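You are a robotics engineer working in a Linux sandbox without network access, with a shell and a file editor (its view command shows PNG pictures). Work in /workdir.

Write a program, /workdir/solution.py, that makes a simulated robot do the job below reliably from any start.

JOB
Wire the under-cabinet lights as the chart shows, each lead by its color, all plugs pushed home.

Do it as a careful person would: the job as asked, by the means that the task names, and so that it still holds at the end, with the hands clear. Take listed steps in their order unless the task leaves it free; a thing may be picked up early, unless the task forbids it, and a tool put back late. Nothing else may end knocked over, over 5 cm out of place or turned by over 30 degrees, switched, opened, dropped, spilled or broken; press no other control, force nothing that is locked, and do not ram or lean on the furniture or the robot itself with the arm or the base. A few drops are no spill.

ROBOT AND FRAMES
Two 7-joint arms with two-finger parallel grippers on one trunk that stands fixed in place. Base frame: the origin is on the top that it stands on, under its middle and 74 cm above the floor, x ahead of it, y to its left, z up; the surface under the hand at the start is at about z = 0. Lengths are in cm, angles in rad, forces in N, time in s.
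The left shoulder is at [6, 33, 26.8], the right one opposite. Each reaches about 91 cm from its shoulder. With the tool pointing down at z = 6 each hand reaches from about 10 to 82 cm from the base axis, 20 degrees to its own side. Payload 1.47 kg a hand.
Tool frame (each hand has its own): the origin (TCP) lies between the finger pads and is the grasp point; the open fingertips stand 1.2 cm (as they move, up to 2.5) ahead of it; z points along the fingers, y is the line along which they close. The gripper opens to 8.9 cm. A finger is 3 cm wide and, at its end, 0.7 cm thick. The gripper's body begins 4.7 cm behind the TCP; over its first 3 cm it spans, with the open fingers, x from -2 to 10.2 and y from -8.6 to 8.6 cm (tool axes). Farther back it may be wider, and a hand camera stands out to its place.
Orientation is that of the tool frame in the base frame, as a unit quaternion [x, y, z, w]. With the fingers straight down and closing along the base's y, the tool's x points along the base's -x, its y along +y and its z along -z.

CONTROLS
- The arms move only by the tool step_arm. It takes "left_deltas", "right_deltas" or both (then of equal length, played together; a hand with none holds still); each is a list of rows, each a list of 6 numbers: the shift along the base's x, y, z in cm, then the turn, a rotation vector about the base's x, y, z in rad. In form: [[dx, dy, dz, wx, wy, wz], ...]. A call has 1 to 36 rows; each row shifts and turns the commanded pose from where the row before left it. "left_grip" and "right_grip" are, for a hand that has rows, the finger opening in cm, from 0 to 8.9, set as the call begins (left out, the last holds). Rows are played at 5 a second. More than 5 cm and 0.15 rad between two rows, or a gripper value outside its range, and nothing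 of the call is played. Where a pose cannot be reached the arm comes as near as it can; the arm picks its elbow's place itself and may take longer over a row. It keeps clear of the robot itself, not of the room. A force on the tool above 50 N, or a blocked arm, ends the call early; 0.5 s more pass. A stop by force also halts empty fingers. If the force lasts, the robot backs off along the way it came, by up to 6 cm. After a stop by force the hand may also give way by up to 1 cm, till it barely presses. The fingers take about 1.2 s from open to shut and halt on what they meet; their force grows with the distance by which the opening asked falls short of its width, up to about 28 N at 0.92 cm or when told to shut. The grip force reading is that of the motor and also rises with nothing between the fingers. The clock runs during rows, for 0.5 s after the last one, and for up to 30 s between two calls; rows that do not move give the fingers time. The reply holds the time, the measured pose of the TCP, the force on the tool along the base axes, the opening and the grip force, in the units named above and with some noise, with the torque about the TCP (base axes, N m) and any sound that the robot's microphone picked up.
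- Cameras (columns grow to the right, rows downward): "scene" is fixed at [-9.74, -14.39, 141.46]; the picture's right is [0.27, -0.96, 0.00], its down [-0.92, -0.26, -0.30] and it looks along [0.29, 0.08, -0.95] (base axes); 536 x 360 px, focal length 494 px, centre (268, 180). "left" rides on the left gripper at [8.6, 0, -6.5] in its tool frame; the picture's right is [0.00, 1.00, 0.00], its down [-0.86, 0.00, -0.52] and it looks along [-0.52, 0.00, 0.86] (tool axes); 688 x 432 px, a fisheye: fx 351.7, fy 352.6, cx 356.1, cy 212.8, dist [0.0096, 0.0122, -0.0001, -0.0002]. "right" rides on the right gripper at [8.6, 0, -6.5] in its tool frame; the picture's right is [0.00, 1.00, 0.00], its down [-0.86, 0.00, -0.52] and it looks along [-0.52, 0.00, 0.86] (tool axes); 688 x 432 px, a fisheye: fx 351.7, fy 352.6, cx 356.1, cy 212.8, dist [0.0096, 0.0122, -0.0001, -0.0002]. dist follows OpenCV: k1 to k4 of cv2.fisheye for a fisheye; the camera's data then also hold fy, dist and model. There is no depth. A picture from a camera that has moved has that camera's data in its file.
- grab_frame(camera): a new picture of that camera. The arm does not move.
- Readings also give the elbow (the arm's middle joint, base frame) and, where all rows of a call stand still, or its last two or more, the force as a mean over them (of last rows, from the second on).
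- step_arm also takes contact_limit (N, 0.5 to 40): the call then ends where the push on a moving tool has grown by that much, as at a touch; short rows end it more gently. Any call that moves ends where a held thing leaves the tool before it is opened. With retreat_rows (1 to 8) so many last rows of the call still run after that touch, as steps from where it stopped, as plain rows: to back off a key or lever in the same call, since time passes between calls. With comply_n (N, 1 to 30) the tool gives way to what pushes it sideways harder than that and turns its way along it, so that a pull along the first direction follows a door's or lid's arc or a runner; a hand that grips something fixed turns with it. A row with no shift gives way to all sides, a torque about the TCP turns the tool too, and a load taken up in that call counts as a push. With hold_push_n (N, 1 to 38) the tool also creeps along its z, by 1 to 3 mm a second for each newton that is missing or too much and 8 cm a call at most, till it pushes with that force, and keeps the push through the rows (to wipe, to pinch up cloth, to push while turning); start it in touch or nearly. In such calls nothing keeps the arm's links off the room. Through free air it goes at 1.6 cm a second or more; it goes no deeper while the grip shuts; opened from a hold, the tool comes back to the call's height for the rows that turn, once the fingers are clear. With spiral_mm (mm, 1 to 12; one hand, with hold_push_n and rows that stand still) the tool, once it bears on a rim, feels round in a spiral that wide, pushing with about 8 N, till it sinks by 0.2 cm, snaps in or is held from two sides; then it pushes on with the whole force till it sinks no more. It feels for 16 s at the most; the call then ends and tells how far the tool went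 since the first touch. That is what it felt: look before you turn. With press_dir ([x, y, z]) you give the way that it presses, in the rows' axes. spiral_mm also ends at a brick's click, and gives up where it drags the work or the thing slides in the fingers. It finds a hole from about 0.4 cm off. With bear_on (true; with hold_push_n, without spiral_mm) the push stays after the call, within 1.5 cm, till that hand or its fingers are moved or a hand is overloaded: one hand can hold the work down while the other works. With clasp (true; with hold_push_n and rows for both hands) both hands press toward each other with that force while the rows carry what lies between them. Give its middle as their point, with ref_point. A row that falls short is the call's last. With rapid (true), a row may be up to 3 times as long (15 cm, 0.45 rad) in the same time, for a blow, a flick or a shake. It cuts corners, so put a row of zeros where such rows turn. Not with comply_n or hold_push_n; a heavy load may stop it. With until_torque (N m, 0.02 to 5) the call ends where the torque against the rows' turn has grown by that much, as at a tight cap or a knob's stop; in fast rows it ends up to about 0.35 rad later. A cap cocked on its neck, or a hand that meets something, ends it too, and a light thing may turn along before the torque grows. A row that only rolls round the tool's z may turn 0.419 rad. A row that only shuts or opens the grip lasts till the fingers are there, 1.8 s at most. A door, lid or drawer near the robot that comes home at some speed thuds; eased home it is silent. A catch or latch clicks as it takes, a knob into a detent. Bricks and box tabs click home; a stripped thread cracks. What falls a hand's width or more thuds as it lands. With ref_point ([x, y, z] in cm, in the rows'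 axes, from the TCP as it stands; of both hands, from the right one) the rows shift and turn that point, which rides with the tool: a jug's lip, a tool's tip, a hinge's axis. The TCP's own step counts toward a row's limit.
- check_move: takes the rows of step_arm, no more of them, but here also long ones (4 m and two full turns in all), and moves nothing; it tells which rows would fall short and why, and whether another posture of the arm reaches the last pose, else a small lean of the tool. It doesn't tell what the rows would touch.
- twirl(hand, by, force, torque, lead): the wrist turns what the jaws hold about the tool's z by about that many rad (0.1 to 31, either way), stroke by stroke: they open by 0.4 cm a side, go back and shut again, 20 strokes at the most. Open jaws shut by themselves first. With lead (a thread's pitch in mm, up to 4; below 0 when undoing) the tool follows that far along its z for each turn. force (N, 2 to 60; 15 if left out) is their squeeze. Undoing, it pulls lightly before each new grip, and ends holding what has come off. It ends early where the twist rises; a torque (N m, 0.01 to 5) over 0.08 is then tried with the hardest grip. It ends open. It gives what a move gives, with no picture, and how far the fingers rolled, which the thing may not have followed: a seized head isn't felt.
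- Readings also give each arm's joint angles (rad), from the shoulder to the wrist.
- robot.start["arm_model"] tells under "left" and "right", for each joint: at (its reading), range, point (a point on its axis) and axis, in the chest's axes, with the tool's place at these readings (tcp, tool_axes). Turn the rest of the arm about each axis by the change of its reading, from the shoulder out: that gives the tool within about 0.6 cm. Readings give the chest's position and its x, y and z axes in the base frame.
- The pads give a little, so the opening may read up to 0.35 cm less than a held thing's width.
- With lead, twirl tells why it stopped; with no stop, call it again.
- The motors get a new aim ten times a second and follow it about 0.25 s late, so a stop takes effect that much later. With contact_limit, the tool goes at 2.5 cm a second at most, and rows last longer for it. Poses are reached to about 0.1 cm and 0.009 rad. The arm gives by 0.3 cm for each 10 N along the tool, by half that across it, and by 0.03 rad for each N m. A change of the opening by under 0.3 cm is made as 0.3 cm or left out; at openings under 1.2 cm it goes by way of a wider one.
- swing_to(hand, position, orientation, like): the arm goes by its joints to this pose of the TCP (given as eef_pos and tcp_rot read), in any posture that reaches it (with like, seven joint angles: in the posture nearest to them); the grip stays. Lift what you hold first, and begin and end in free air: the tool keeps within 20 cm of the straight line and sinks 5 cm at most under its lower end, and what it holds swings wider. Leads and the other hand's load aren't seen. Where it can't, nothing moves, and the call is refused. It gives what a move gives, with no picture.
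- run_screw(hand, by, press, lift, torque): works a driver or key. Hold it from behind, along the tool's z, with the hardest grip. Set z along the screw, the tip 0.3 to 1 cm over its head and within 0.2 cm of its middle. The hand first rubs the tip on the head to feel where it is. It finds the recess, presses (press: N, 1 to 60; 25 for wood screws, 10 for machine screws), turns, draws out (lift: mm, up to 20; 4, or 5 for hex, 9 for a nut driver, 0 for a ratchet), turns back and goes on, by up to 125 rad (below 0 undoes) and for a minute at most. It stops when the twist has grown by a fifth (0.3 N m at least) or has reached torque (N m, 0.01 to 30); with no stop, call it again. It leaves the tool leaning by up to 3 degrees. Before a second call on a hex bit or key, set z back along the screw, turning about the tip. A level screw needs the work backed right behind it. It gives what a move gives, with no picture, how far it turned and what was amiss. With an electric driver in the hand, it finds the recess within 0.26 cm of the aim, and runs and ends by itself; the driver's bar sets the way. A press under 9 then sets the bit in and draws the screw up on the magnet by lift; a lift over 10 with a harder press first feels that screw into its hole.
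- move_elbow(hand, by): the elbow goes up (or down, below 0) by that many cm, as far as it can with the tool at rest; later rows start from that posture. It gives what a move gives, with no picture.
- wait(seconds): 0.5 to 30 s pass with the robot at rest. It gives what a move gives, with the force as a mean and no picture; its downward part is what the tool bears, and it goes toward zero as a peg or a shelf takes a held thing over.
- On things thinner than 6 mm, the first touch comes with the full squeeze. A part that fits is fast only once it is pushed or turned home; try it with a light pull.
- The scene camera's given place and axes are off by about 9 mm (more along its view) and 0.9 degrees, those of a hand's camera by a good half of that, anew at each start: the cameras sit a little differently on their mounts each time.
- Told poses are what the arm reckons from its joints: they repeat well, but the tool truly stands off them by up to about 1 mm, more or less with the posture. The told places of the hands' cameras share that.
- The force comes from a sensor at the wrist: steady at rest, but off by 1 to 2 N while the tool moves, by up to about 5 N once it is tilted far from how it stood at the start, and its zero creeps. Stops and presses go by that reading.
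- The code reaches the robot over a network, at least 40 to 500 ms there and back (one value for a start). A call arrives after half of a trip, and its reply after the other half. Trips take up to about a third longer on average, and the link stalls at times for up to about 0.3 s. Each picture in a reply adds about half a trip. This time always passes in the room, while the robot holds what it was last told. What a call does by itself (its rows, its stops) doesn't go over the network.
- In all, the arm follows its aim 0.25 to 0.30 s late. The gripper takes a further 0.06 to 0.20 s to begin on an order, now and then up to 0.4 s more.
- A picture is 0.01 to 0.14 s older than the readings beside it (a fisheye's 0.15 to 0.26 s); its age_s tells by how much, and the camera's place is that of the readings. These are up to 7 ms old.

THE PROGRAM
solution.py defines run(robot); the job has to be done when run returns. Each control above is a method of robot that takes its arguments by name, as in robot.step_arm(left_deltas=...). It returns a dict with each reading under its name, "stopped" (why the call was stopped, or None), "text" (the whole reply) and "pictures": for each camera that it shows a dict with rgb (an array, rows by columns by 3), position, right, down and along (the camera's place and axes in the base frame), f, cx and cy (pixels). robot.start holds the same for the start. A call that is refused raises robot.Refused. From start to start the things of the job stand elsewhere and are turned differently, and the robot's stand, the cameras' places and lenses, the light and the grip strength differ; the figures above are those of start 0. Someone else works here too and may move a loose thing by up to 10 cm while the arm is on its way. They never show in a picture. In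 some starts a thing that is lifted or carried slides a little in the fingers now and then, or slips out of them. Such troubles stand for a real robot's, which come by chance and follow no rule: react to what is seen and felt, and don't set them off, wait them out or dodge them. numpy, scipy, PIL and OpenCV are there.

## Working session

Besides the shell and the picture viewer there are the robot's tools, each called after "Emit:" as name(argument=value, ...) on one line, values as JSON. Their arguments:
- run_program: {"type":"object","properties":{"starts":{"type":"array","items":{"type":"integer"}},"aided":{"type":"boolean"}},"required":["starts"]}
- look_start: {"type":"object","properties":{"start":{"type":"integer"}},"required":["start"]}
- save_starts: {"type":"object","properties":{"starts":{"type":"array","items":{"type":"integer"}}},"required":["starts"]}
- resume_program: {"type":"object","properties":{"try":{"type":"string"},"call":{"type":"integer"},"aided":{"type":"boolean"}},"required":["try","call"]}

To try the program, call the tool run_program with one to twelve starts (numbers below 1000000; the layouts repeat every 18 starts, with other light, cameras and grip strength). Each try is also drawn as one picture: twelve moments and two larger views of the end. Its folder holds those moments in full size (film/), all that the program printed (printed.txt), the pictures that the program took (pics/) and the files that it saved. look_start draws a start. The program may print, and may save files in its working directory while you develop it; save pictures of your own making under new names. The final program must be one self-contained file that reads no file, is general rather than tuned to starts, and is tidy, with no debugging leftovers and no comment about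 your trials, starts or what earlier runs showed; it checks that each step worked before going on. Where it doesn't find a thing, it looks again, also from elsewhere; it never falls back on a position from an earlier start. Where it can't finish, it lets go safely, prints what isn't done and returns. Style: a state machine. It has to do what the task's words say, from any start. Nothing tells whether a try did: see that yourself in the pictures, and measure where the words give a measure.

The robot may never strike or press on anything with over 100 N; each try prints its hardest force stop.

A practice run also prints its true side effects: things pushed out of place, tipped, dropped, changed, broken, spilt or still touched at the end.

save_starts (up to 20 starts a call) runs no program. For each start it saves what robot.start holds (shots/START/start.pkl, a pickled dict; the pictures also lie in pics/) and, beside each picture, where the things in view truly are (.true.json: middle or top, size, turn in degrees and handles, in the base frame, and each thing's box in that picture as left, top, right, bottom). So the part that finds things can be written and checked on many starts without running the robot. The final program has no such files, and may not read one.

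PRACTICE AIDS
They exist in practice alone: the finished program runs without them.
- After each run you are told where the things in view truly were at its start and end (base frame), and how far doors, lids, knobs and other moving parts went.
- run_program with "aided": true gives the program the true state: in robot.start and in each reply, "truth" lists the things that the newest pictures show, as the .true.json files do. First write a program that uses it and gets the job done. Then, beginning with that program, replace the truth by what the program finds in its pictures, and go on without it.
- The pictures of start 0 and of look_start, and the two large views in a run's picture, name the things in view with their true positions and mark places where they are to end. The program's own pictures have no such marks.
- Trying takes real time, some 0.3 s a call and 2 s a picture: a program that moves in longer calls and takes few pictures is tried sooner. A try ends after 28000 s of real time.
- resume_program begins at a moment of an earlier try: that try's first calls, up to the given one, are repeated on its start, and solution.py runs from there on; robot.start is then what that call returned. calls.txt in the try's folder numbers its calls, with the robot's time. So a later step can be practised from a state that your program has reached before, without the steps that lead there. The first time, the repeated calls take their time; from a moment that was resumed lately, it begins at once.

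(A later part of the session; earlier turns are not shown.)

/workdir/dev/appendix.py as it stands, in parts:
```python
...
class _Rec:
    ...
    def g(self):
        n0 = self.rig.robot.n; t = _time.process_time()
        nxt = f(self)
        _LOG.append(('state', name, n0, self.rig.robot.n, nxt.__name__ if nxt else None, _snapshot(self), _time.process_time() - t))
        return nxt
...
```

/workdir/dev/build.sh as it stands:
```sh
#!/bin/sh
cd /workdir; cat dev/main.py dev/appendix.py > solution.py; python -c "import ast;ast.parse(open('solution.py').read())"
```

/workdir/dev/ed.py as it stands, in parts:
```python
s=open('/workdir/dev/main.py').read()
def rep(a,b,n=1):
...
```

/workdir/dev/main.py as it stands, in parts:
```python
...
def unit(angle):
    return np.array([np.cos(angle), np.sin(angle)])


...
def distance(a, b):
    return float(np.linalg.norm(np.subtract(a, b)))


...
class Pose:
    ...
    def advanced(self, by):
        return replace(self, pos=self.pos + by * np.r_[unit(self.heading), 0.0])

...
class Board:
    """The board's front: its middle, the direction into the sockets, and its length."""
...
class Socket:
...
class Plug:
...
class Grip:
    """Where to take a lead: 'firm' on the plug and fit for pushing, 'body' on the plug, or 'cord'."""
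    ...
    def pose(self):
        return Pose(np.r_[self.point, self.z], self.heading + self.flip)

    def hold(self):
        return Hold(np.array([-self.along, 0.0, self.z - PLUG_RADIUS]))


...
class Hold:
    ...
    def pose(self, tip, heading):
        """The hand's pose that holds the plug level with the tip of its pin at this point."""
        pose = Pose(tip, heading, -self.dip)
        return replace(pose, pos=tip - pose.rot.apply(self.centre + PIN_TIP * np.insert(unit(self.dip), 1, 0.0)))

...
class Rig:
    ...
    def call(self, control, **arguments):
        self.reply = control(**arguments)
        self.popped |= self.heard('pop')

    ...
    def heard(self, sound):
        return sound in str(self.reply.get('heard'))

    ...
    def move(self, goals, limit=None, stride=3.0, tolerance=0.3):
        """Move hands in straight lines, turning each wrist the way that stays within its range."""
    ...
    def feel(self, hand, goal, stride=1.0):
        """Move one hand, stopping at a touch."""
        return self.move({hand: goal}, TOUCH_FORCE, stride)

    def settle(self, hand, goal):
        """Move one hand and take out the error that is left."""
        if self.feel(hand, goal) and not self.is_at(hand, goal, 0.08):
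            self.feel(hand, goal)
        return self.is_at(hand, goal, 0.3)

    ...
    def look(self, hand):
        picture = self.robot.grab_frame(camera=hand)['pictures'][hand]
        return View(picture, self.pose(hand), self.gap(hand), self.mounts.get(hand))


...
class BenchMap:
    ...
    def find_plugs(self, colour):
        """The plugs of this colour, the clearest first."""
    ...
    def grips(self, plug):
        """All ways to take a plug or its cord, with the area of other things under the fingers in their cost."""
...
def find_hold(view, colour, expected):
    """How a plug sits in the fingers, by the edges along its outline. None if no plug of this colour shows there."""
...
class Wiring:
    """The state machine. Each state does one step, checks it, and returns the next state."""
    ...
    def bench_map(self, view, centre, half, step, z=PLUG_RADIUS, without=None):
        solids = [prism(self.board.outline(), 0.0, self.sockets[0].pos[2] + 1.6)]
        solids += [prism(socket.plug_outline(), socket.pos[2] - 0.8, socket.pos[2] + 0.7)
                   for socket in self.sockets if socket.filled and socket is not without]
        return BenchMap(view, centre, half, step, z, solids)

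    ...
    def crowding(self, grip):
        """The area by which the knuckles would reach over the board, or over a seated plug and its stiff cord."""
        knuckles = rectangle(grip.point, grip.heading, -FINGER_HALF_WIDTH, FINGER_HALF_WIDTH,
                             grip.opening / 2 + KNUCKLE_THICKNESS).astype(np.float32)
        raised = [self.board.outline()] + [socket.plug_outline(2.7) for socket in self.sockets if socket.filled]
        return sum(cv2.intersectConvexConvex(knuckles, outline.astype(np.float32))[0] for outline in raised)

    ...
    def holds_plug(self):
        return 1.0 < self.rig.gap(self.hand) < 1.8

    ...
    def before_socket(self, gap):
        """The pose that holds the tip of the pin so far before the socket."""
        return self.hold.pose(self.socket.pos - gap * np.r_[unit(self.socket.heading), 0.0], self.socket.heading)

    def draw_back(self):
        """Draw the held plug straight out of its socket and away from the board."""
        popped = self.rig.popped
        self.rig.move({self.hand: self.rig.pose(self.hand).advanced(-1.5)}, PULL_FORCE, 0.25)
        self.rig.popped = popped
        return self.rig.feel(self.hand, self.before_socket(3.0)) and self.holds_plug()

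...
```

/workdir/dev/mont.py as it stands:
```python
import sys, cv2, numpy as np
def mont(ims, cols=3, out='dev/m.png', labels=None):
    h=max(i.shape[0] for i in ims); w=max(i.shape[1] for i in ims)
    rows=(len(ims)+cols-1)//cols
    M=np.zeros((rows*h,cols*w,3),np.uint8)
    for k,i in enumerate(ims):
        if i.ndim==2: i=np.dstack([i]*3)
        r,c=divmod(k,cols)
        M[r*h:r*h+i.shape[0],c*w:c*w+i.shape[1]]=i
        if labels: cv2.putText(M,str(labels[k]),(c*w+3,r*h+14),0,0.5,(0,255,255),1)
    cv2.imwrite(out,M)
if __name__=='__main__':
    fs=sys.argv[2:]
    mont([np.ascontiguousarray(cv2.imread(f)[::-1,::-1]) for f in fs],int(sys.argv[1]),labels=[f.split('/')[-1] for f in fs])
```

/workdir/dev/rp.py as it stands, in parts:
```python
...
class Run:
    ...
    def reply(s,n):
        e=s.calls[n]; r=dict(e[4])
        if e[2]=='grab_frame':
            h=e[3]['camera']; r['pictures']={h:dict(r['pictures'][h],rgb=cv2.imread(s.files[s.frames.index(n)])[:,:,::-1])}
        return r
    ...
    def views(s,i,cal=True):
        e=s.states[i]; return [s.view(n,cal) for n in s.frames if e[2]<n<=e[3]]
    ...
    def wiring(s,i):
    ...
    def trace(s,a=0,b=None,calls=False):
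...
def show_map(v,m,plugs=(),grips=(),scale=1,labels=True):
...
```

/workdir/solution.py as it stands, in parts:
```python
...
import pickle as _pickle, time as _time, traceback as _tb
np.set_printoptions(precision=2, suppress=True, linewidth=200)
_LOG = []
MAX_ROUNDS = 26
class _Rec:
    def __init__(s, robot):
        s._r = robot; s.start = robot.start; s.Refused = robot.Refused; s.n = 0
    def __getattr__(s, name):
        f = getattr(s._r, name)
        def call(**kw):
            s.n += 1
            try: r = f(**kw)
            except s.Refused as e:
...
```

```bash
cd /workdir && cat runs/013_start24/printed.txt; head -5 runs/013_start24/calls.txt; grep -n "" runs/013_start24/calls.txt | sed -n '1,3p;$p'; python dev/ps.py $(ls runs | grep -E '^01[24]') | cut -c1-200; python - <<'EOF'
import sys; sys.path.insert(0,'dev')
from rp import *
r=Run('014_start33')
print(r.calls[128][4]['text'][880:]); print(r.calls[129][4]['text'][850:]); print(r.calls[68][4]['text'][880:])
EOF
```

```text
spiral 0.05 -0.30:S 5s x+0.3 p7 F1 | -0.15:S 5s x+0.4 p7 F1 | +0.00:S 4s x+0.2 p6 F1 | +0.15:S 4s x+0.3 p6 F2 | +0.30:S 4s x+0.3 p5 F2 [ 0.8  -0.    2.47] -8
spiral 0.0 -0.30:S 6s x+0.2 p4 F1 | -0.15:S 6s x+0.3 p6 F2 | +0.00:S 4s x+0.1 p4 F2 | +0.15:S 5s x+0.2 p5 F1 | +0.30:S 4s x+0.2 p4 F2 [ 0.74 -0.    2.41] -10
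rows 0.05 -0.30:- 5s x-0.8 p2 F2 | -0.15:- 4s x-0.8 p1 F5 | +0.00:S 5s x+0.1 p0 F1 | +0.15:S 5s x+0.0 p1 F3 | +0.30:S 5s x+0.1 p1 F3 [ 0.59 -0.    2.39] -12
rows 0.0 -0.30:- 4s x-0.8 p0 F2 | -0.15:- 4s x-0.8 p1 F2 | +0.00:S 6s x+0.1 p1 F2 | +0.15:S 6s x+0.1 p1 F4 | +0.30:S 5s x+0.1 p2 F25 [ 0.56 -0.    2.58] -16
comply 0.05 -0.30:- 5s x-0.7 p5 F2 | -0.15:S 5s x+0.2 p3 F21 | +0.00:S 5s x+0.1 p2 F22 | +0.15:S 6s x+0.1 p2 F23 | +0.30:S 5s x+0.1 p2 F23 [ 0.35 -0.    2.68] -13
comply 0.0 -0.30:- 5s x-0.7 p4 F2 | -0.15:S 5s x+0.1 p3 F19 | +0.00:S 5s x+0.1 p2 F22 | +0.15:S 5s x+0.1 p2 F23 | +0.30:S 5s x+0.1 p3 F22 [ 0.4  -0.    2.69] -12
1 1.6 s step_arm
2 3.2 s step_arm
3 6.0 s swing_to
4 9.1 s swing_to
5 12.5 s step_arm
1:1 1.6 s step_arm
2:2 3.2 s step_arm
3:3 6.0 s swing_to
409:409 881.3 s step_arm
18.0 start36 174 l 46 [-0.21 -0.79] [-5.  0.  0. -0.] [-0.02, -0.22, 0.55] None [-0.57  2.07  2.28  0.65]
17.9 start20 188 l 46 [0.09 0.09] [-2.  2. -0.  1.] [0.36, -0.02, 0.19] None [0.36 0.81 2.31 0.59]
17.8 start26 225 r 35 [ 0.01 -0.1 ] [1. 1. 0. 0.] [0.44, 0.06, -0.03] None [-0.03  0.61  2.67  0.52]
17.8 start32 240 r 35 [-0.08  0.04] [0. 2. 0. 0.] [0.43, 0.14, 0.02] None [-0.03  0.24  2.67  0.51]
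17.8 start36 147 l 46 [-0.09  0.31] [-28.   2.   0.   0.] [0.14, -0.04, -0.16] None [-0.75  2.04  2.45  0.24]
17.6 start34 145 r 41 [-0.01  0.18] [-1.  1. -0. -0.] [0.67, 0.08, -0.05] snap [0.27 1.05 2.45 0.6 ]
17.6 start24 254 r 44 [0.13 0.16] [-2.  1. -0.  0.] [0.46, 0.07, 0.44] None [0.2  0.34 2.37 0.57]
17.4 start34 264 l 34 [-0.09 -0.06] [ 1.  2. -0. -0.] [0.4, 0.13, 0.24] None [-0.07  0.12  2.69  0.53]
14.6 start30 246 l 40 [-0.03  0.76] [-20.   2.   0.   0.] [0.23, 0.11, -0.64] None [0.07 0.64 2.65 0.27]
13.4 start27 129 l 45 [0.01 0.1 ] [0. 9. 0. 2.] [0.69, -0.07, 0.37] None [-0.76  1.85  2.23  0.94]
13.1 start24 88 r 34 [ 0.06 -0.04] [-2.  7. -0.  0.] [0.97, -0.11, 0.34] snap [-0.11  0.53  2.76  0.45]
12.0 start29 123 r 41 [0.09 0.14] [-3.  5. -0.  1.] [0.92, -0.03, 0.24] snap [-0.37  1.95  2.46  0.57]
11.5 start33 128 l 33 [-0.05  0.02] [ 2.  8. -0. -2.] [0.89, 0.05, 0.21] None [-0.09  0.57  2.71  0.54]
214 rest [-0.02  0.06] [0.08 0.09] [-0.27 -0.34] [0.22 0.31] [-1.    4.27 -0.05 -0.07]
 0.0], [0.0, 1.0, 0.0], [0.0, 0.0, 1.0]]
stopped in row 4 (left hand): it sank and bears again, or is held from two sides; the commanded pose is now the measured one
as much as was asked; the commanded pose now lies on the row's line, as far along as the tool got
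 [0.0, 1.0, 0.0], [0.0, 0.0, 1.0]]
heard: snap
stopped in row 4 (right hand): it sank and bears again, or is held from two sides; the commanded pose is now the measured one
```

```bash
cd /workdir && cat > dev/av.py <<'EOF'
"approach views with chosen grip: av.py run state state ..."
import sys; sys.path.insert(0,'dev')
from rp import *
r=Run(sys.argv[1]); ims=[]; lab=[]
for i in map(int,sys.argv[2:]):
    w=r.wiring(i); v=r.views(i)[-1]; m=w.bench_map(v,w.plug.centre-2*unit(w.plug.heading),(12,12),0.06)
    P=m.find_plugs(w.plug.colour); ims.append(show_map(v,m,P,[w.grip],1,False)[0]); lab.append(f'{i} {w.plug.colour} {w.grip.kind}')
    if P:
        p=min(P,key=lambda p:distance(p.centre,w.plug.centre))
        print(i,' '.join(f'{g.kind[0]}{g.along:.1f}{"h" if g.z>3 else ""}:{g.cost:.1f}+{3*w.crowding(g):.1f}' for g in m.grips(p)[:14]))
mont(ims,4,labels=lab)
EOF
python dev/av.py 014_start33 80 84 99 103 107 112 117 122
```

```text
80 f-0.6:9.2+0.0 f-0.6:9.0+0.0 f-1.0:8.0+0.0 f-1.4:7.2+0.0 f-0.7h:8.5+0.0 b-2.0:6.4+0.0 b0.4:11.3+1.7 b1.2:11.2+5.9 b2.0:11.3+10.1 b-1.8h:6.4+0.0 b1.8h:9.1+9.1 c-3.3:2.5+0.0 c-3.8:1.8+0.0 c-4.3:1.8+0.0
84 f-0.6:5.6+0.0 f-0.6:5.1+0.0 f-1.0:3.9+0.0 f-1.4:2.7+0.0 f-0.7h:5.0+0.0 b-2.0:1.6+0.0 b0.4:9.8+0.0 b1.2:12.2+0.0 b2.0:10.5+0.0 b-1.8h:2.0+0.0 b1.8h:10.2+0.0 c-3.3:1.7+0.0 c-3.8:1.8+0.0 c-4.3:1.8+0.0
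99 f-0.6:10.7+0.0 f-0.6:9.5+0.0 f-1.0:8.1+0.0 f-1.4:6.3+0.0 f-0.7h:5.8+0.0 b-2.0:4.1+0.0 b0.4:11.0+0.0 b1.2:8.8+0.0 b2.0:4.8+0.0 b-1.8h:2.4+0.0 b1.8h:5.0+0.0 c-3.3:1.8+0.0 c-3.8:1.8+0.0 c-4.3:1.8+0.0
103 f-0.6:10.8+0.0 f-0.6:9.4+0.0 f-1.0:8.4+0.0 f-1.4:6.7+0.0 f-0.7h:5.8+0.0 b-2.0:4.5+0.0 b0.4:10.3+0.0 b1.2:7.9+0.0 b2.0:3.7+0.0 b-1.8h:2.8+0.0 b1.8h:3.7+0.0 c-3.3:1.8+0.0 c-3.8:1.8+0.0 c-4.3:1.8+0.0
107 f-0.6:3.6+0.0 f-0.6:2.6+0.0 f-1.0:5.3+0.0 f-1.4:8.4+0.0 f-0.7h:3.2+0.0 b-2.0:13.5+0.0 b0.4:1.2+0.0 b1.2:1.2+0.0 b2.0:1.3+0.0 b-1.8h:11.9+0.0 b1.8h:1.5+0.0 c-3.3:18.6+0.0 c-3.8:17.6+0.0 c-4.3:14.9+0.0
112 f-0.6:3.7+0.0 f-0.6:2.8+0.0 f-1.0:5.6+0.0 f-1.4:8.6+0.0 f-0.7h:2.4+0.0 b-2.0:13.7+0.0 b0.4:1.2+0.0 b1.2:1.2+0.0 b2.0:1.3+0.0 b-1.8h:10.3+0.0 b1.8h:1.5+0.0 c-3.3:18.9+0.0 c-3.8:18.0+0.0 c-4.3:15.2+0.0
117 f-0.6:0.3+0.0 f-0.6:0.1+0.0 f-1.0:1.0+0.0 f-1.4:3.5+0.0 f-0.7h:0.6+0.0 b-2.0:8.5+0.0 b0.4:1.2+0.0 b1.2:1.2+0.0 b2.0:1.3+0.0 b-1.8h:7.0+0.0 b1.8h:1.5+0.0 c-3.3:15.3+0.0 c-3.8:16.1+0.0 c-4.3:15.5+0.0
122 f-0.6:2.8+14.4 f-0.6:1.6+13.4 f-1.0:3.0+13.3 f-1.4:4.4+12.1 f-0.7h:0.6+13.5 b-2.0:5.9+9.6 b0.4:1.2+8.6 b1.2:1.2+4.3 b2.0:1.3+1.4 b-1.8h:1.6+10.5 b1.8h:1.5+2.0 c-3.3:5.9+2.0 c-3.8:5.3+0.3 c-4.3:3.7+0.0
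```

View /workdir/dev/m.png

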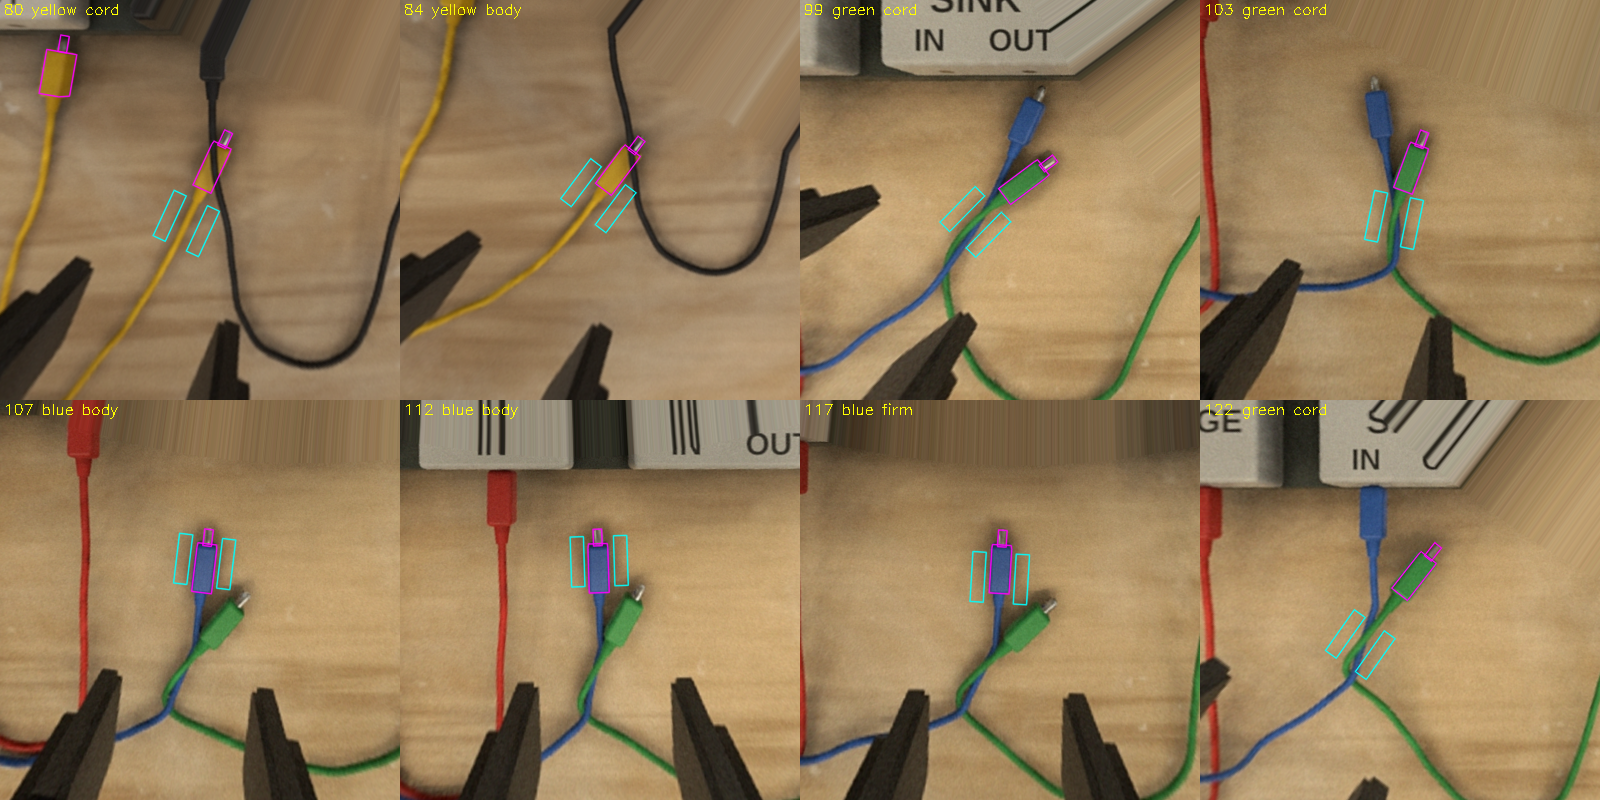

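```bash
cd /workdir && cat > dev/mkexp.py <<'EOF'
"mkexp.py run state body.py : solution.py = main + the Wiring as it was after that state + experiment"
import sys; sys.path.insert(0,'dev')
from rp import *
r=Run(sys.argv[1]); i=int(sys.argv[2]); w=r.wiring(i)
A=lambda a:f'np.array({np.asarray(a).tolist()})'
g=w.grip
src=f'''
np.set_printoptions(precision=2, suppress=True, linewidth=200)
def restore(robot):
    w=Wiring(robot); w.rig.mounts={{'left':{A(r.mounts['left'])},'right':{A(r.mounts['right'])}}}
    w.board=Board({A(w.board.middle)},{w.board.heading},{w.board.length})
    w.sockets=[{','.join(f"Socket({A(s.pos)},{s.heading},{s.colour!r},{s.filled})" for s in w.sockets)}]
    w.hand={w.hand!r}; w.socket=w.sockets[{w.sockets.index(w.socket)}]; w.holding={w.holding}
    w.grip=Grip({g.kind!r},{A(g.point)},{g.heading},{g.along},{g.opening},{g.z},0,{g.flip}); w.hold=w.grip.hold()
    w.plug=Plug({w.plug.colour!r},{A(w.plug.centre)},{w.plug.heading},1,None)
    return w
'''
open('solution.py','w').write(open('dev/main.py').read()+src+open(sys.argv[3]).read())
print('resume at call',r.states[i][3],w.hand,w.plug.colour,w.socket.pos)
EOF
cat > dev/exp2.py <<'EOF'
def run(robot):
    w=restore(robot); rig=w.rig; h=w.hand; hd=w.socket.heading; home=w.socket.pos.copy()
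    for dy,dz in ((0,0),(0,.12),(0,-.12),(.15,0),(-.15,0),(0,.24),(0,-.24),(.25,0),(-.25,0)):
      out=[]
      for mode in ('rows','comply'):
        w.socket.pos=home+[0,dy,dz]
        rig.feel(h,w.before_socket(3.0)); w.hold=find_hold(rig.look(h),w.plug.colour,w.grip.hold())
        if not w.hold: print('no hold'); return
        rig.settle(h,w.before_socket(.45)); t0=rig.reply['time_s']; p0=rig.pose(h)
        rows={h+'_deltas':[[*(.1*unit(hd)),0,0,0,0]]*24}
        rig.call(robot.step_arm,**rows,contact_limit=24,**({'comply_n':3} if mode=='comply' else {}))
        q=rig.reply; p=rig.pose(h)
        o=f"{mode[0]} {'S' if rig.heard('snap') else '-'} {q['time_s']-t0:.0f}s d{p.pos-p0.pos} p{np.degrees(p.pitch-p0.pitch):.0f} F{np.linalg.norm(q[h+'_contact_force']):.0f} hold{w.hold.centre[[0,2]]}{np.degrees(w.hold.dip):.0f}"
        ok=w.draw_back(); out.append(o+('' if ok else ' STUCK'))
        if not ok: print(out); return
      print(dy,dz,' | '.join(out))
EOF
python dev/mkexp.py 014_start33 8 dev/exp2.py
```

```text
resume at call 65 right red [ 42.39 -12.91   3.3 ]
```

Emit:
resume_program(try="014_start33", call=65, aided=true)

```text
start 33: the program ran to its end; ended at 178 s after 12 calls; force stops 0; side effects: ucl red lead b is still touched; picture: runs/015_start33/film.png
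truly, at the start (base frame, cm): yellow lead middle [22.0, 16.5, 0.3]; yellow plug middle [29.9, 25.2, 0.6], turned -55.0 degrees; yellow plug middle [33.3, 20.3, 0.6], turned -56.0 degrees; black lead middle [19.2, 7.7, 0.4]; black plug middle [28.5, 14.8, 0.6], turned -66.0 degrees; black plug middle [30.9, 9.4, 0.6], turned -69.0 degrees; red lead middle [26.2, -8.9, 0.3]; red plug middle [36.9, -3.8, 0.6], turned -79.0 degrees; red plug middle [38.0, -9.7, 0.6], turned -79.0 degrees; blue lead middle [26.3, -27.5, 0.4]; blue plug middle [35.0, -19.2, 0.6], turned -59.0 degrees; blue plug middle [37.5, -24.7, 0.6], turned -61.0 degrees; green lead middle [22.6, -33.2, 0.3]; green plug middle [33.9, -35.4, 0.6], turned -115.0 degrees; green plug middle [32.3, -40.1, 0.6], turned -113.0 degrees; wiring chart middle [71.4, -1.8, 13.3], turned -90.0 degrees
truly, at the end (base frame, cm): yellow lead middle [22.0, 16.5, 0.3]; yellow plug middle [29.9, 25.2, 0.6], turned -55.0 degrees; yellow plug middle [33.3, 20.3, 0.6], turned -56.0 degrees; black lead middle [19.2, 7.7, 0.4]; black plug middle [28.5, 14.8, 0.6], turned -66.0 degrees; black plug middle [30.9, 9.4, 0.6], turned -69.0 degrees; red lead middle [25.7, -9.8, 1.0]; red plug middle [36.9, -3.9, 0.6], turned -76.0 degrees; red plug middle [36.8, -13.0, 3.6], turned -90.0 degrees; blue lead middle [26.3, -27.5, 0.4]; blue plug middle [35.0, -19.2, 0.6], turned -59.0 degrees; blue plug middle [37.5, -24.7, 0.6], turned -61.0 degrees; green lead middle [22.6, -33.2, 0.3]; green plug middle [33.9, -35.4, 0.6], turned -115.0 degrees; green plug middle [32.3, -40.1, 0.6], turned -113.0 degrees; wiring chart middle [71.4, -1.8, 13.3], turned -90.0 degrees
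['r S 6s d[ 1.47  0.02 -0.06] p1 F2 hold[0.73 2.1 ]-1', 'c S 6s d[ 1.49 -0.01 -0.02] p2 F22 hold[0.72 2.1 ]-1 STUCK']
```

```bash
cd /workdir && python - <<'EOF'
s=open('dev/exp2.py').read()
s=s.replace("        ok=w.draw_back();","        if np.linalg.norm(q[h+'_contact_force'])>8: rig.move({h:p.advanced(-.3)})\n        ok=w.draw_back();")
open('dev/exp2.py','w').write(s)
EOF
python dev/mkexp.py 014_start33 8 dev/exp2.py
```

```text
resume at call 65 right red [ 42.39 -12.91   3.3 ]
```

Emit:
resume_program(try="014_start33", call=65, aided=true)

```text
start 33: the program ran to its end; ended at 178 s after 13 calls; force stops 0; side effects: ucl red lead b is still touched; picture: runs/016_start33/film.png
truly, at the start (base frame, cm): yellow lead middle [22.0, 16.5, 0.3]; yellow plug middle [29.9, 25.2, 0.6], turned -55.0 degrees; yellow plug middle [33.3, 20.3, 0.6], turned -56.0 degrees; black lead middle [19.2, 7.7, 0.4]; black plug middle [28.5, 14.8, 0.6], turned -66.0 degrees; black plug middle [30.9, 9.4, 0.6], turned -69.0 degrees; red lead middle [26.2, -8.9, 0.3]; red plug middle [36.9, -3.8, 0.6], turned -79.0 degrees; red plug middle [38.0, -9.7, 0.6], turned -79.0 degrees; blue lead middle [26.3, -27.5, 0.4]; blue plug middle [35.0, -19.2, 0.6], turned -59.0 degrees; blue plug middle [37.5, -24.7, 0.6], turned -61.0 degrees; green lead middle [22.6, -33.2, 0.3]; green plug middle [33.9, -35.4, 0.6], turned -115.0 degrees; green plug middle [32.3, -40.1, 0.6], turned -113.0 degrees; wiring chart middle [71.4, -1.8, 13.3], turned -90.0 degrees
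truly, at the end (base frame, cm): yellow lead middle [22.0, 16.5, 0.3]; yellow plug middle [29.9, 25.2, 0.6], turned -55.0 degrees; yellow plug middle [33.3, 20.3, 0.6], turned -56.0 degrees; black lead middle [19.2, 7.7, 0.4]; black plug middle [28.5, 14.8, 0.6], turned -66.0 degrees; black plug middle [30.9, 9.4, 0.6], turned -69.0 degrees; red lead middle [27.6, -10.9, 1.1]; red plug middle [36.9, -3.8, 0.6], turned -77.0 degrees; red plug middle [40.2, -13.0, 3.4], turned -90.0 degrees; blue lead middle [26.3, -27.5, 0.4]; blue plug middle [35.0, -19.2, 0.6], turned -59.0 degrees; blue plug middle [37.5, -24.7, 0.6], turned -61.0 degrees; green lead middle [22.6, -33.2, 0.3]; green plug middle [33.9, -35.4, 0.6], turned -115.0 degrees; green plug middle [32.3, -40.1, 0.6], turned -113.0 degrees; wiring chart middle [71.4, -1.8, 13.3], turned -90.0 degrees
['r S 6s d[ 1.56 -0.06 -0.07] p0 F1 hold[0.76 2.08]-1', 'c S 6s d[ 1.49  0.03 -0.09] p2 F23 hold[0.67 2.14]-1 STUCK']
```

```bash
cd /workdir && cat > dev/exp2.py <<'EOF'
def run(robot):
    w=restore(robot); rig=w.rig; h=w.hand; hd=w.socket.heading; home=w.socket.pos.copy()
    for dy,dz in ((0,0),(0,.12),(0,-.12),(.15,0),(-.15,0),(0,.24),(0,-.24),(.25,0),(-.25,0)):
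      out=[]
      for mode in ('rows','comply'):
        w.socket.pos=home+[0,dy,dz]
        rig.feel(h,w.before_socket(3.0)); w.hold=find_hold(rig.look(h),w.plug.colour,w.grip.hold())
        if not w.hold: print('no hold'); return
        rig.settle(h,w.before_socket(.45)); t0=rig.reply['time_s']; p0=rig.pose(h)
        rows={h+'_deltas':[[*(.1*unit(hd)),0,0,0,0]]*24}
        rig.call(robot.step_arm,**rows,contact_limit=24,**({'comply_n':3} if mode=='comply' else {}))
        q=rig.reply; p=rig.pose(h)
        o=f"{mode[0]} {'S' if rig.heard('snap') else '-'} {q['time_s']-t0:.0f}s d{p.pos-p0.pos} p{np.degrees(p.pitch-p0.pitch):.0f} F{np.linalg.norm(q[h+'_contact_force']):.0f} hold{w.hold.centre[[0,2]]}{np.degrees(w.hold.dip):.0f}"
        rig.move({h:p0.advanced(-.5)},None,.25); o+=f" back {rig.reply.get('heard')} {rig.reply['stopped'] and 'STOP'}"
        out.append(o)
        if not w.holds_plug(): print(out,'lost'); return
      print(dy,dz,' | '.join(out))
EOF
python dev/mkexp.py 014_start33 8 dev/exp2.py
```

```text
resume at call 65 right red [ 42.39 -12.91   3.3 ]
```

Emit:
resume_program(try="014_start33", call=65)

```text
start 33: the program ran to its end; ended at 403 s after 94 calls; force stops 0; side effects: ucl red lead b is still touched; picture: runs/017_start33/film.png
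truly, at the start (base frame, cm): yellow lead middle [22.0, 16.5, 0.3]; yellow plug middle [29.9, 25.2, 0.6], turned -55.0 degrees; yellow plug middle [33.3, 20.3, 0.6], turned -56.0 degrees; black lead middle [19.2, 7.7, 0.4]; black plug middle [28.5, 14.8, 0.6], turned -66.0 degrees; black plug middle [30.9, 9.4, 0.6], turned -69.0 degrees; red lead middle [26.2, -8.9, 0.3]; red plug middle [36.9, -3.8, 0.6], turned -79.0 degrees; red plug middle [38.0, -9.7, 0.6], turned -79.0 degrees; blue lead middle [26.3, -27.5, 0.4]; blue plug middle [35.0, -19.2, 0.6], turned -59.0 degrees; blue plug middle [37.5, -24.7, 0.6], turned -61.0 degrees; green lead middle [22.6, -33.2, 0.3]; green plug middle [33.9, -35.4, 0.6], turned -115.0 degrees; green plug middle [32.3, -40.1, 0.6], turned -113.0 degrees; wiring chart middle [71.4, -1.8, 13.3], turned -90.0 degrees
truly, at the end (base frame, cm): yellow lead middle [22.0, 16.5, 0.3]; yellow plug middle [29.9, 25.2, 0.6], turned -55.0 degrees; yellow plug middle [33.3, 20.3, 0.6], turned -56.0 degrees; black lead middle [19.2, 7.7, 0.4]; black plug middle [28.5, 14.8, 0.6], turned -66.0 degrees; black plug middle [30.9, 9.4, 0.6], turned -69.0 degrees; red lead middle [27.0, -11.0, 1.0]; red plug middle [36.9, -3.9, 0.6], turned -74.0 degrees; red plug middle [39.1, -13.3, 3.4], turned -90.0 degrees; blue lead middle [26.3, -27.5, 0.4]; blue plug middle [35.0, -19.2, 0.6], turned -59.0 degrees; blue plug middle [37.5, -24.7, 0.6], turned -61.0 degrees; green lead middle [22.6, -33.2, 0.3]; green plug middle [33.9, -35.4, 0.6], turned -115.0 degrees; green plug middle [32.3, -40.1, 0.6], turned -113.0 degrees; wiring chart middle [71.4, -1.8, 13.3], turned -90.0 degrees
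0 0 r S 6s d[ 1.56 -0.06 -0.07] p0 F1 hold[0.76 2.08]-1 back pop None | c S 6s d[ 1.54  0.04 -0.05] p1 F21 hold[0.73 2.1 ]-2 back pop None
0 0.12 r S 6s d[ 1.6   0.   -0.08] p1 F22 hold[0.78 2.09]1 back pop None | c S 6s d[ 1.6  -0.06 -0.07] p1 F19 hold[0.78 2.09]1 back pop None
0 -0.12 r - 4s d[0.72 0.03 0.07] p0 F4 hold[0.84 2.09]5 back None None | c S 6s d[ 1.62 -0.07  0.19] p2 F15 hold[0.76 2.11]2 back pop None
0.15 0 r S 6s d[ 1.52 -0.06 -0.05] p1 F22 hold[0.77 2.14]1 back pop None | c S 6s d[ 1.58 -0.22  0.05] p2 F16 hold[0.74 2.11]3 back pop None
-0.15 0 r S 6s d[ 1.52  0.13 -0.04] p0 F2 hold[0.8  2.11]2 back pop None | c S 6s d[1.64 0.05 0.05] p1 F19 hold[0.78 2.1 ]3 back pop None
0 0.24 r S 6s d[ 1.57  0.05 -0.13] p1 F23 hold[0.76 2.11]2 back pop None | c S 6s d[ 1.53  0.   -0.13] p2 F17 hold[0.76 2.13]5 back pop None
0 -0.24 r - 5s d[ 0.55  0.05 -0.43] p1 F2 hold[0.72 2.33]11 back None None | c - 4s d[ 0.9  -0.09  0.22] p1 F3 hold[0.73 2.34]11 back None None
0.25 0 r - 4s d[ 0.66 -0.24 -0.09] p0 F6 hold[0.71 2.37]11 back None None | c S 6s d[ 1.53 -0.28 -0.1 ] p1 F20 hold[0.63 2.39]10 back pop None
-0.25 0 r S 6s d[ 1.58  0.22 -0.09] p1 F15 hold[0.67 2.55]17 back pop None | c S 6s d[ 1.58  0.23 -0.11] p2 F1 hold[0.61 2.6 ]18 back pop None
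```

```bash
cd /workdir && cat dev/seat.py; python dev/seat.py $(ls runs | grep -E '^01[24]') | cut -c1-200 | head -40; python - <<'EOF'
import sys; sys.path.insert(0,'dev')
from rp import *
r=Run('014_start24'); r.trace(50,55,True)
from collections import Counter
C=Counter()
for d in sorted(glob.glob('runs/01[24]_*')):
    r=Run(d)
    for e in r.states:
        for n in range(e[2]+1,e[3]+1):
            c=r.calls.get(n)
            if c and c[4].get('stopped') and 'spiral_mm' not in c[3]: C[(d[-11:],e[1])]+=1
print(C)
EOF
```

```text
"when did seated plugs move"
import sys; sys.path.insert(0,'dev')
from rp import *
for d in sys.argv[1:]:
    r=Run(d); face=round(r.states[4][5]['sockets'][0]['pos'][0]-.4)+.4; last={}
    S=r.wiring(4).sockets
    for n in r.frames:
        for t in r.calls[n][4].get('truth') or []:
            c=t['centre']
            if t['name'].endswith('plug') and 2.8<c[2]<3.6 and c[0]>face-2.2:
                k=int(np.argmin([abs(s.pos[1]-c[1]) for s in S])); out=round(face-1.3-c[0],1)
                if out!=last.get(k,(0,))[0]:
                    i=[j for j,e in enumerate(r.states) if e[2]<n<=e[3]][0]
                    print(d[-2:],'state',i,r.states[i][1],'call',n,'socket',k,t['name'],'out',last.get(k),'->',out,t['yaw'],t['tilt'])
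                last[k]=(out,n)
    print(d[-2:],'sounds',[(n,c[4]['heard']) for n,c in r.calls.items() if c[4].get('heard') and c[4]['heard']!='snap'])
19 sounds []
20 sounds []
21 sounds []
23 sounds []
24 state 48 survey call 222 socket 5 red plug out (0.0, 213) -> 0.1 -87.0 93
24 state 51 carry call 232 socket 5 red plug out (0.1, 225) -> 0.2 -89.0 90
24 state 71 inspect call 307 socket 5 red plug out (0.2, 288) -> 0.0 -90.0 89
24 sounds [(294, 'pop')]
25 sounds []
26 sounds []
29 sounds []
24 state 54 survey call 247 socket 4 blue plug out (0.0, 235) -> 0.3 -88.0 89
24 state 54 survey call 247 socket 7 blue plug out (0.0, 235) -> 0.2 -94.0 89
24 state 70 inspect call 304 socket 4 blue plug out (0.3, 285) -> 0.0 -90.0 89
24 sounds [(291, 'pop')]
26 sounds []
27 sounds []
30 sounds []
31 sounds []
32 sounds []
33 state 26 survey call 139 socket 0 yellow plug out None -> 0.2 -91.0 88
33 state 60 survey call 280 socket 0 yellow plug out (0.2, 269) -> 0.3 -92.0 88
33 state 93 survey call 408 socket 0 yellow plug out (0.3, 285) -> 0.0 -90.0 87
33 sounds []
34 state 30 survey call 151 socket 5 red plug out None -> 0.1 -90.0 91
34 state 59 carry call 260 socket 3 yellow plug out (0.0, 252) -> 0.1 -91.0 89
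34 sounds [(285, 'pop')]
35 sounds []
36 sounds []
40 sounds []
46 state 64 inspect call 282 socket 8 green plug out None -> 0.1 -91.0 87
46 sounds []
50 survey [230-233] approach right red [36.6 -4.6] h0.96 sc1.08 ->y-18.1 cord -6.8 z2.65 c1.89
      231 500.9 [32.41, -25.06, 23.01] gap 4.52 F [-0.7, 0.2, -0.2]  
51 approach [233-235] grasp right red [36.6 -4.6] h0.96 sc1.08 ->y-18.1 cord -8.8 z2.65 c1.97
      234 505.8 [33.76, -8.23, 16.25] gap 4.52 F [-0.3, 0.3, -0.4]  
52 grasp [235-240] pull_clear 
      236 508.5 [33.76, -8.25, 16.25] gap 1.45 F [-0.1, 0.0, -0.3]  
      237 513.8 [30.79, -11.26, 6.55] gap 1.45 F [-0.2, 0.3, -0.3]  
      238 515.0 [30.78, -11.12, 6.41] gap 1.45 F [-0.3, 0.4, -0.4]  
      239 518.0 [30.76, -11.24, 2.6] gap 1.45 F [-0.3, 0.2, 0.1]  
      240 520.2 [30.76, -11.24, 2.6] gap 0.32 F [-0.5, 0.2, -0.3]  
53 pull_clear [240-245] survey 
      241 523.0 [26.42, -11.09, 3.13] gap 0.32 F [2.0, 0.6, -0.1] stopped in row 7 (right hand): the force on the tool changed 
      242 525.0 [26.4, -11.12, 3.15] gap 1.48 F [2.2, -0.5, -0.1]  
      243 526.9 [26.42, -11.09, 5.6] gap 1.48 F [0.9, -0.8, -0.5]  
      244 529.1 [26.4, -11.16, 5.58] gap 4.56 F [2.4, -1.6, -0.7]  
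      245 530.9 [26.8, -11.17, 10.9] gap 4.44 F [14.3, -1.9, -6.8]  
54 survey [245-248] approach right red [ 37.   -10.25] h0.20 sc1.23 ->y-18.1 body -2.0 z2.70 c1.22
      246 535.1 [31.98, -25.04, 23.19] gap 4.49 F [-0.4, 0.4, -0.3]  
Counter({('014_start33', 'put_down'): 11, ('014_start33', 'carry'): 4, ('014_start33', 'pull_clear'): 3, ('014_start33', 'push_home'): 2, ('012_start20', 'push_home'): 1, ('012_start20', 'put_down'): 1, ('012_start24', 'grasp'): 1, ('012_start24', 'put_down'): 1, ('012_start26', 'put_down'): 1, ('014_start24', 'pull_clear'): 1, ('014_start33', 'grasp'): 1, ('014_start40', 'put_down'): 1, ('014_start46', 'grasp'): 1})
```

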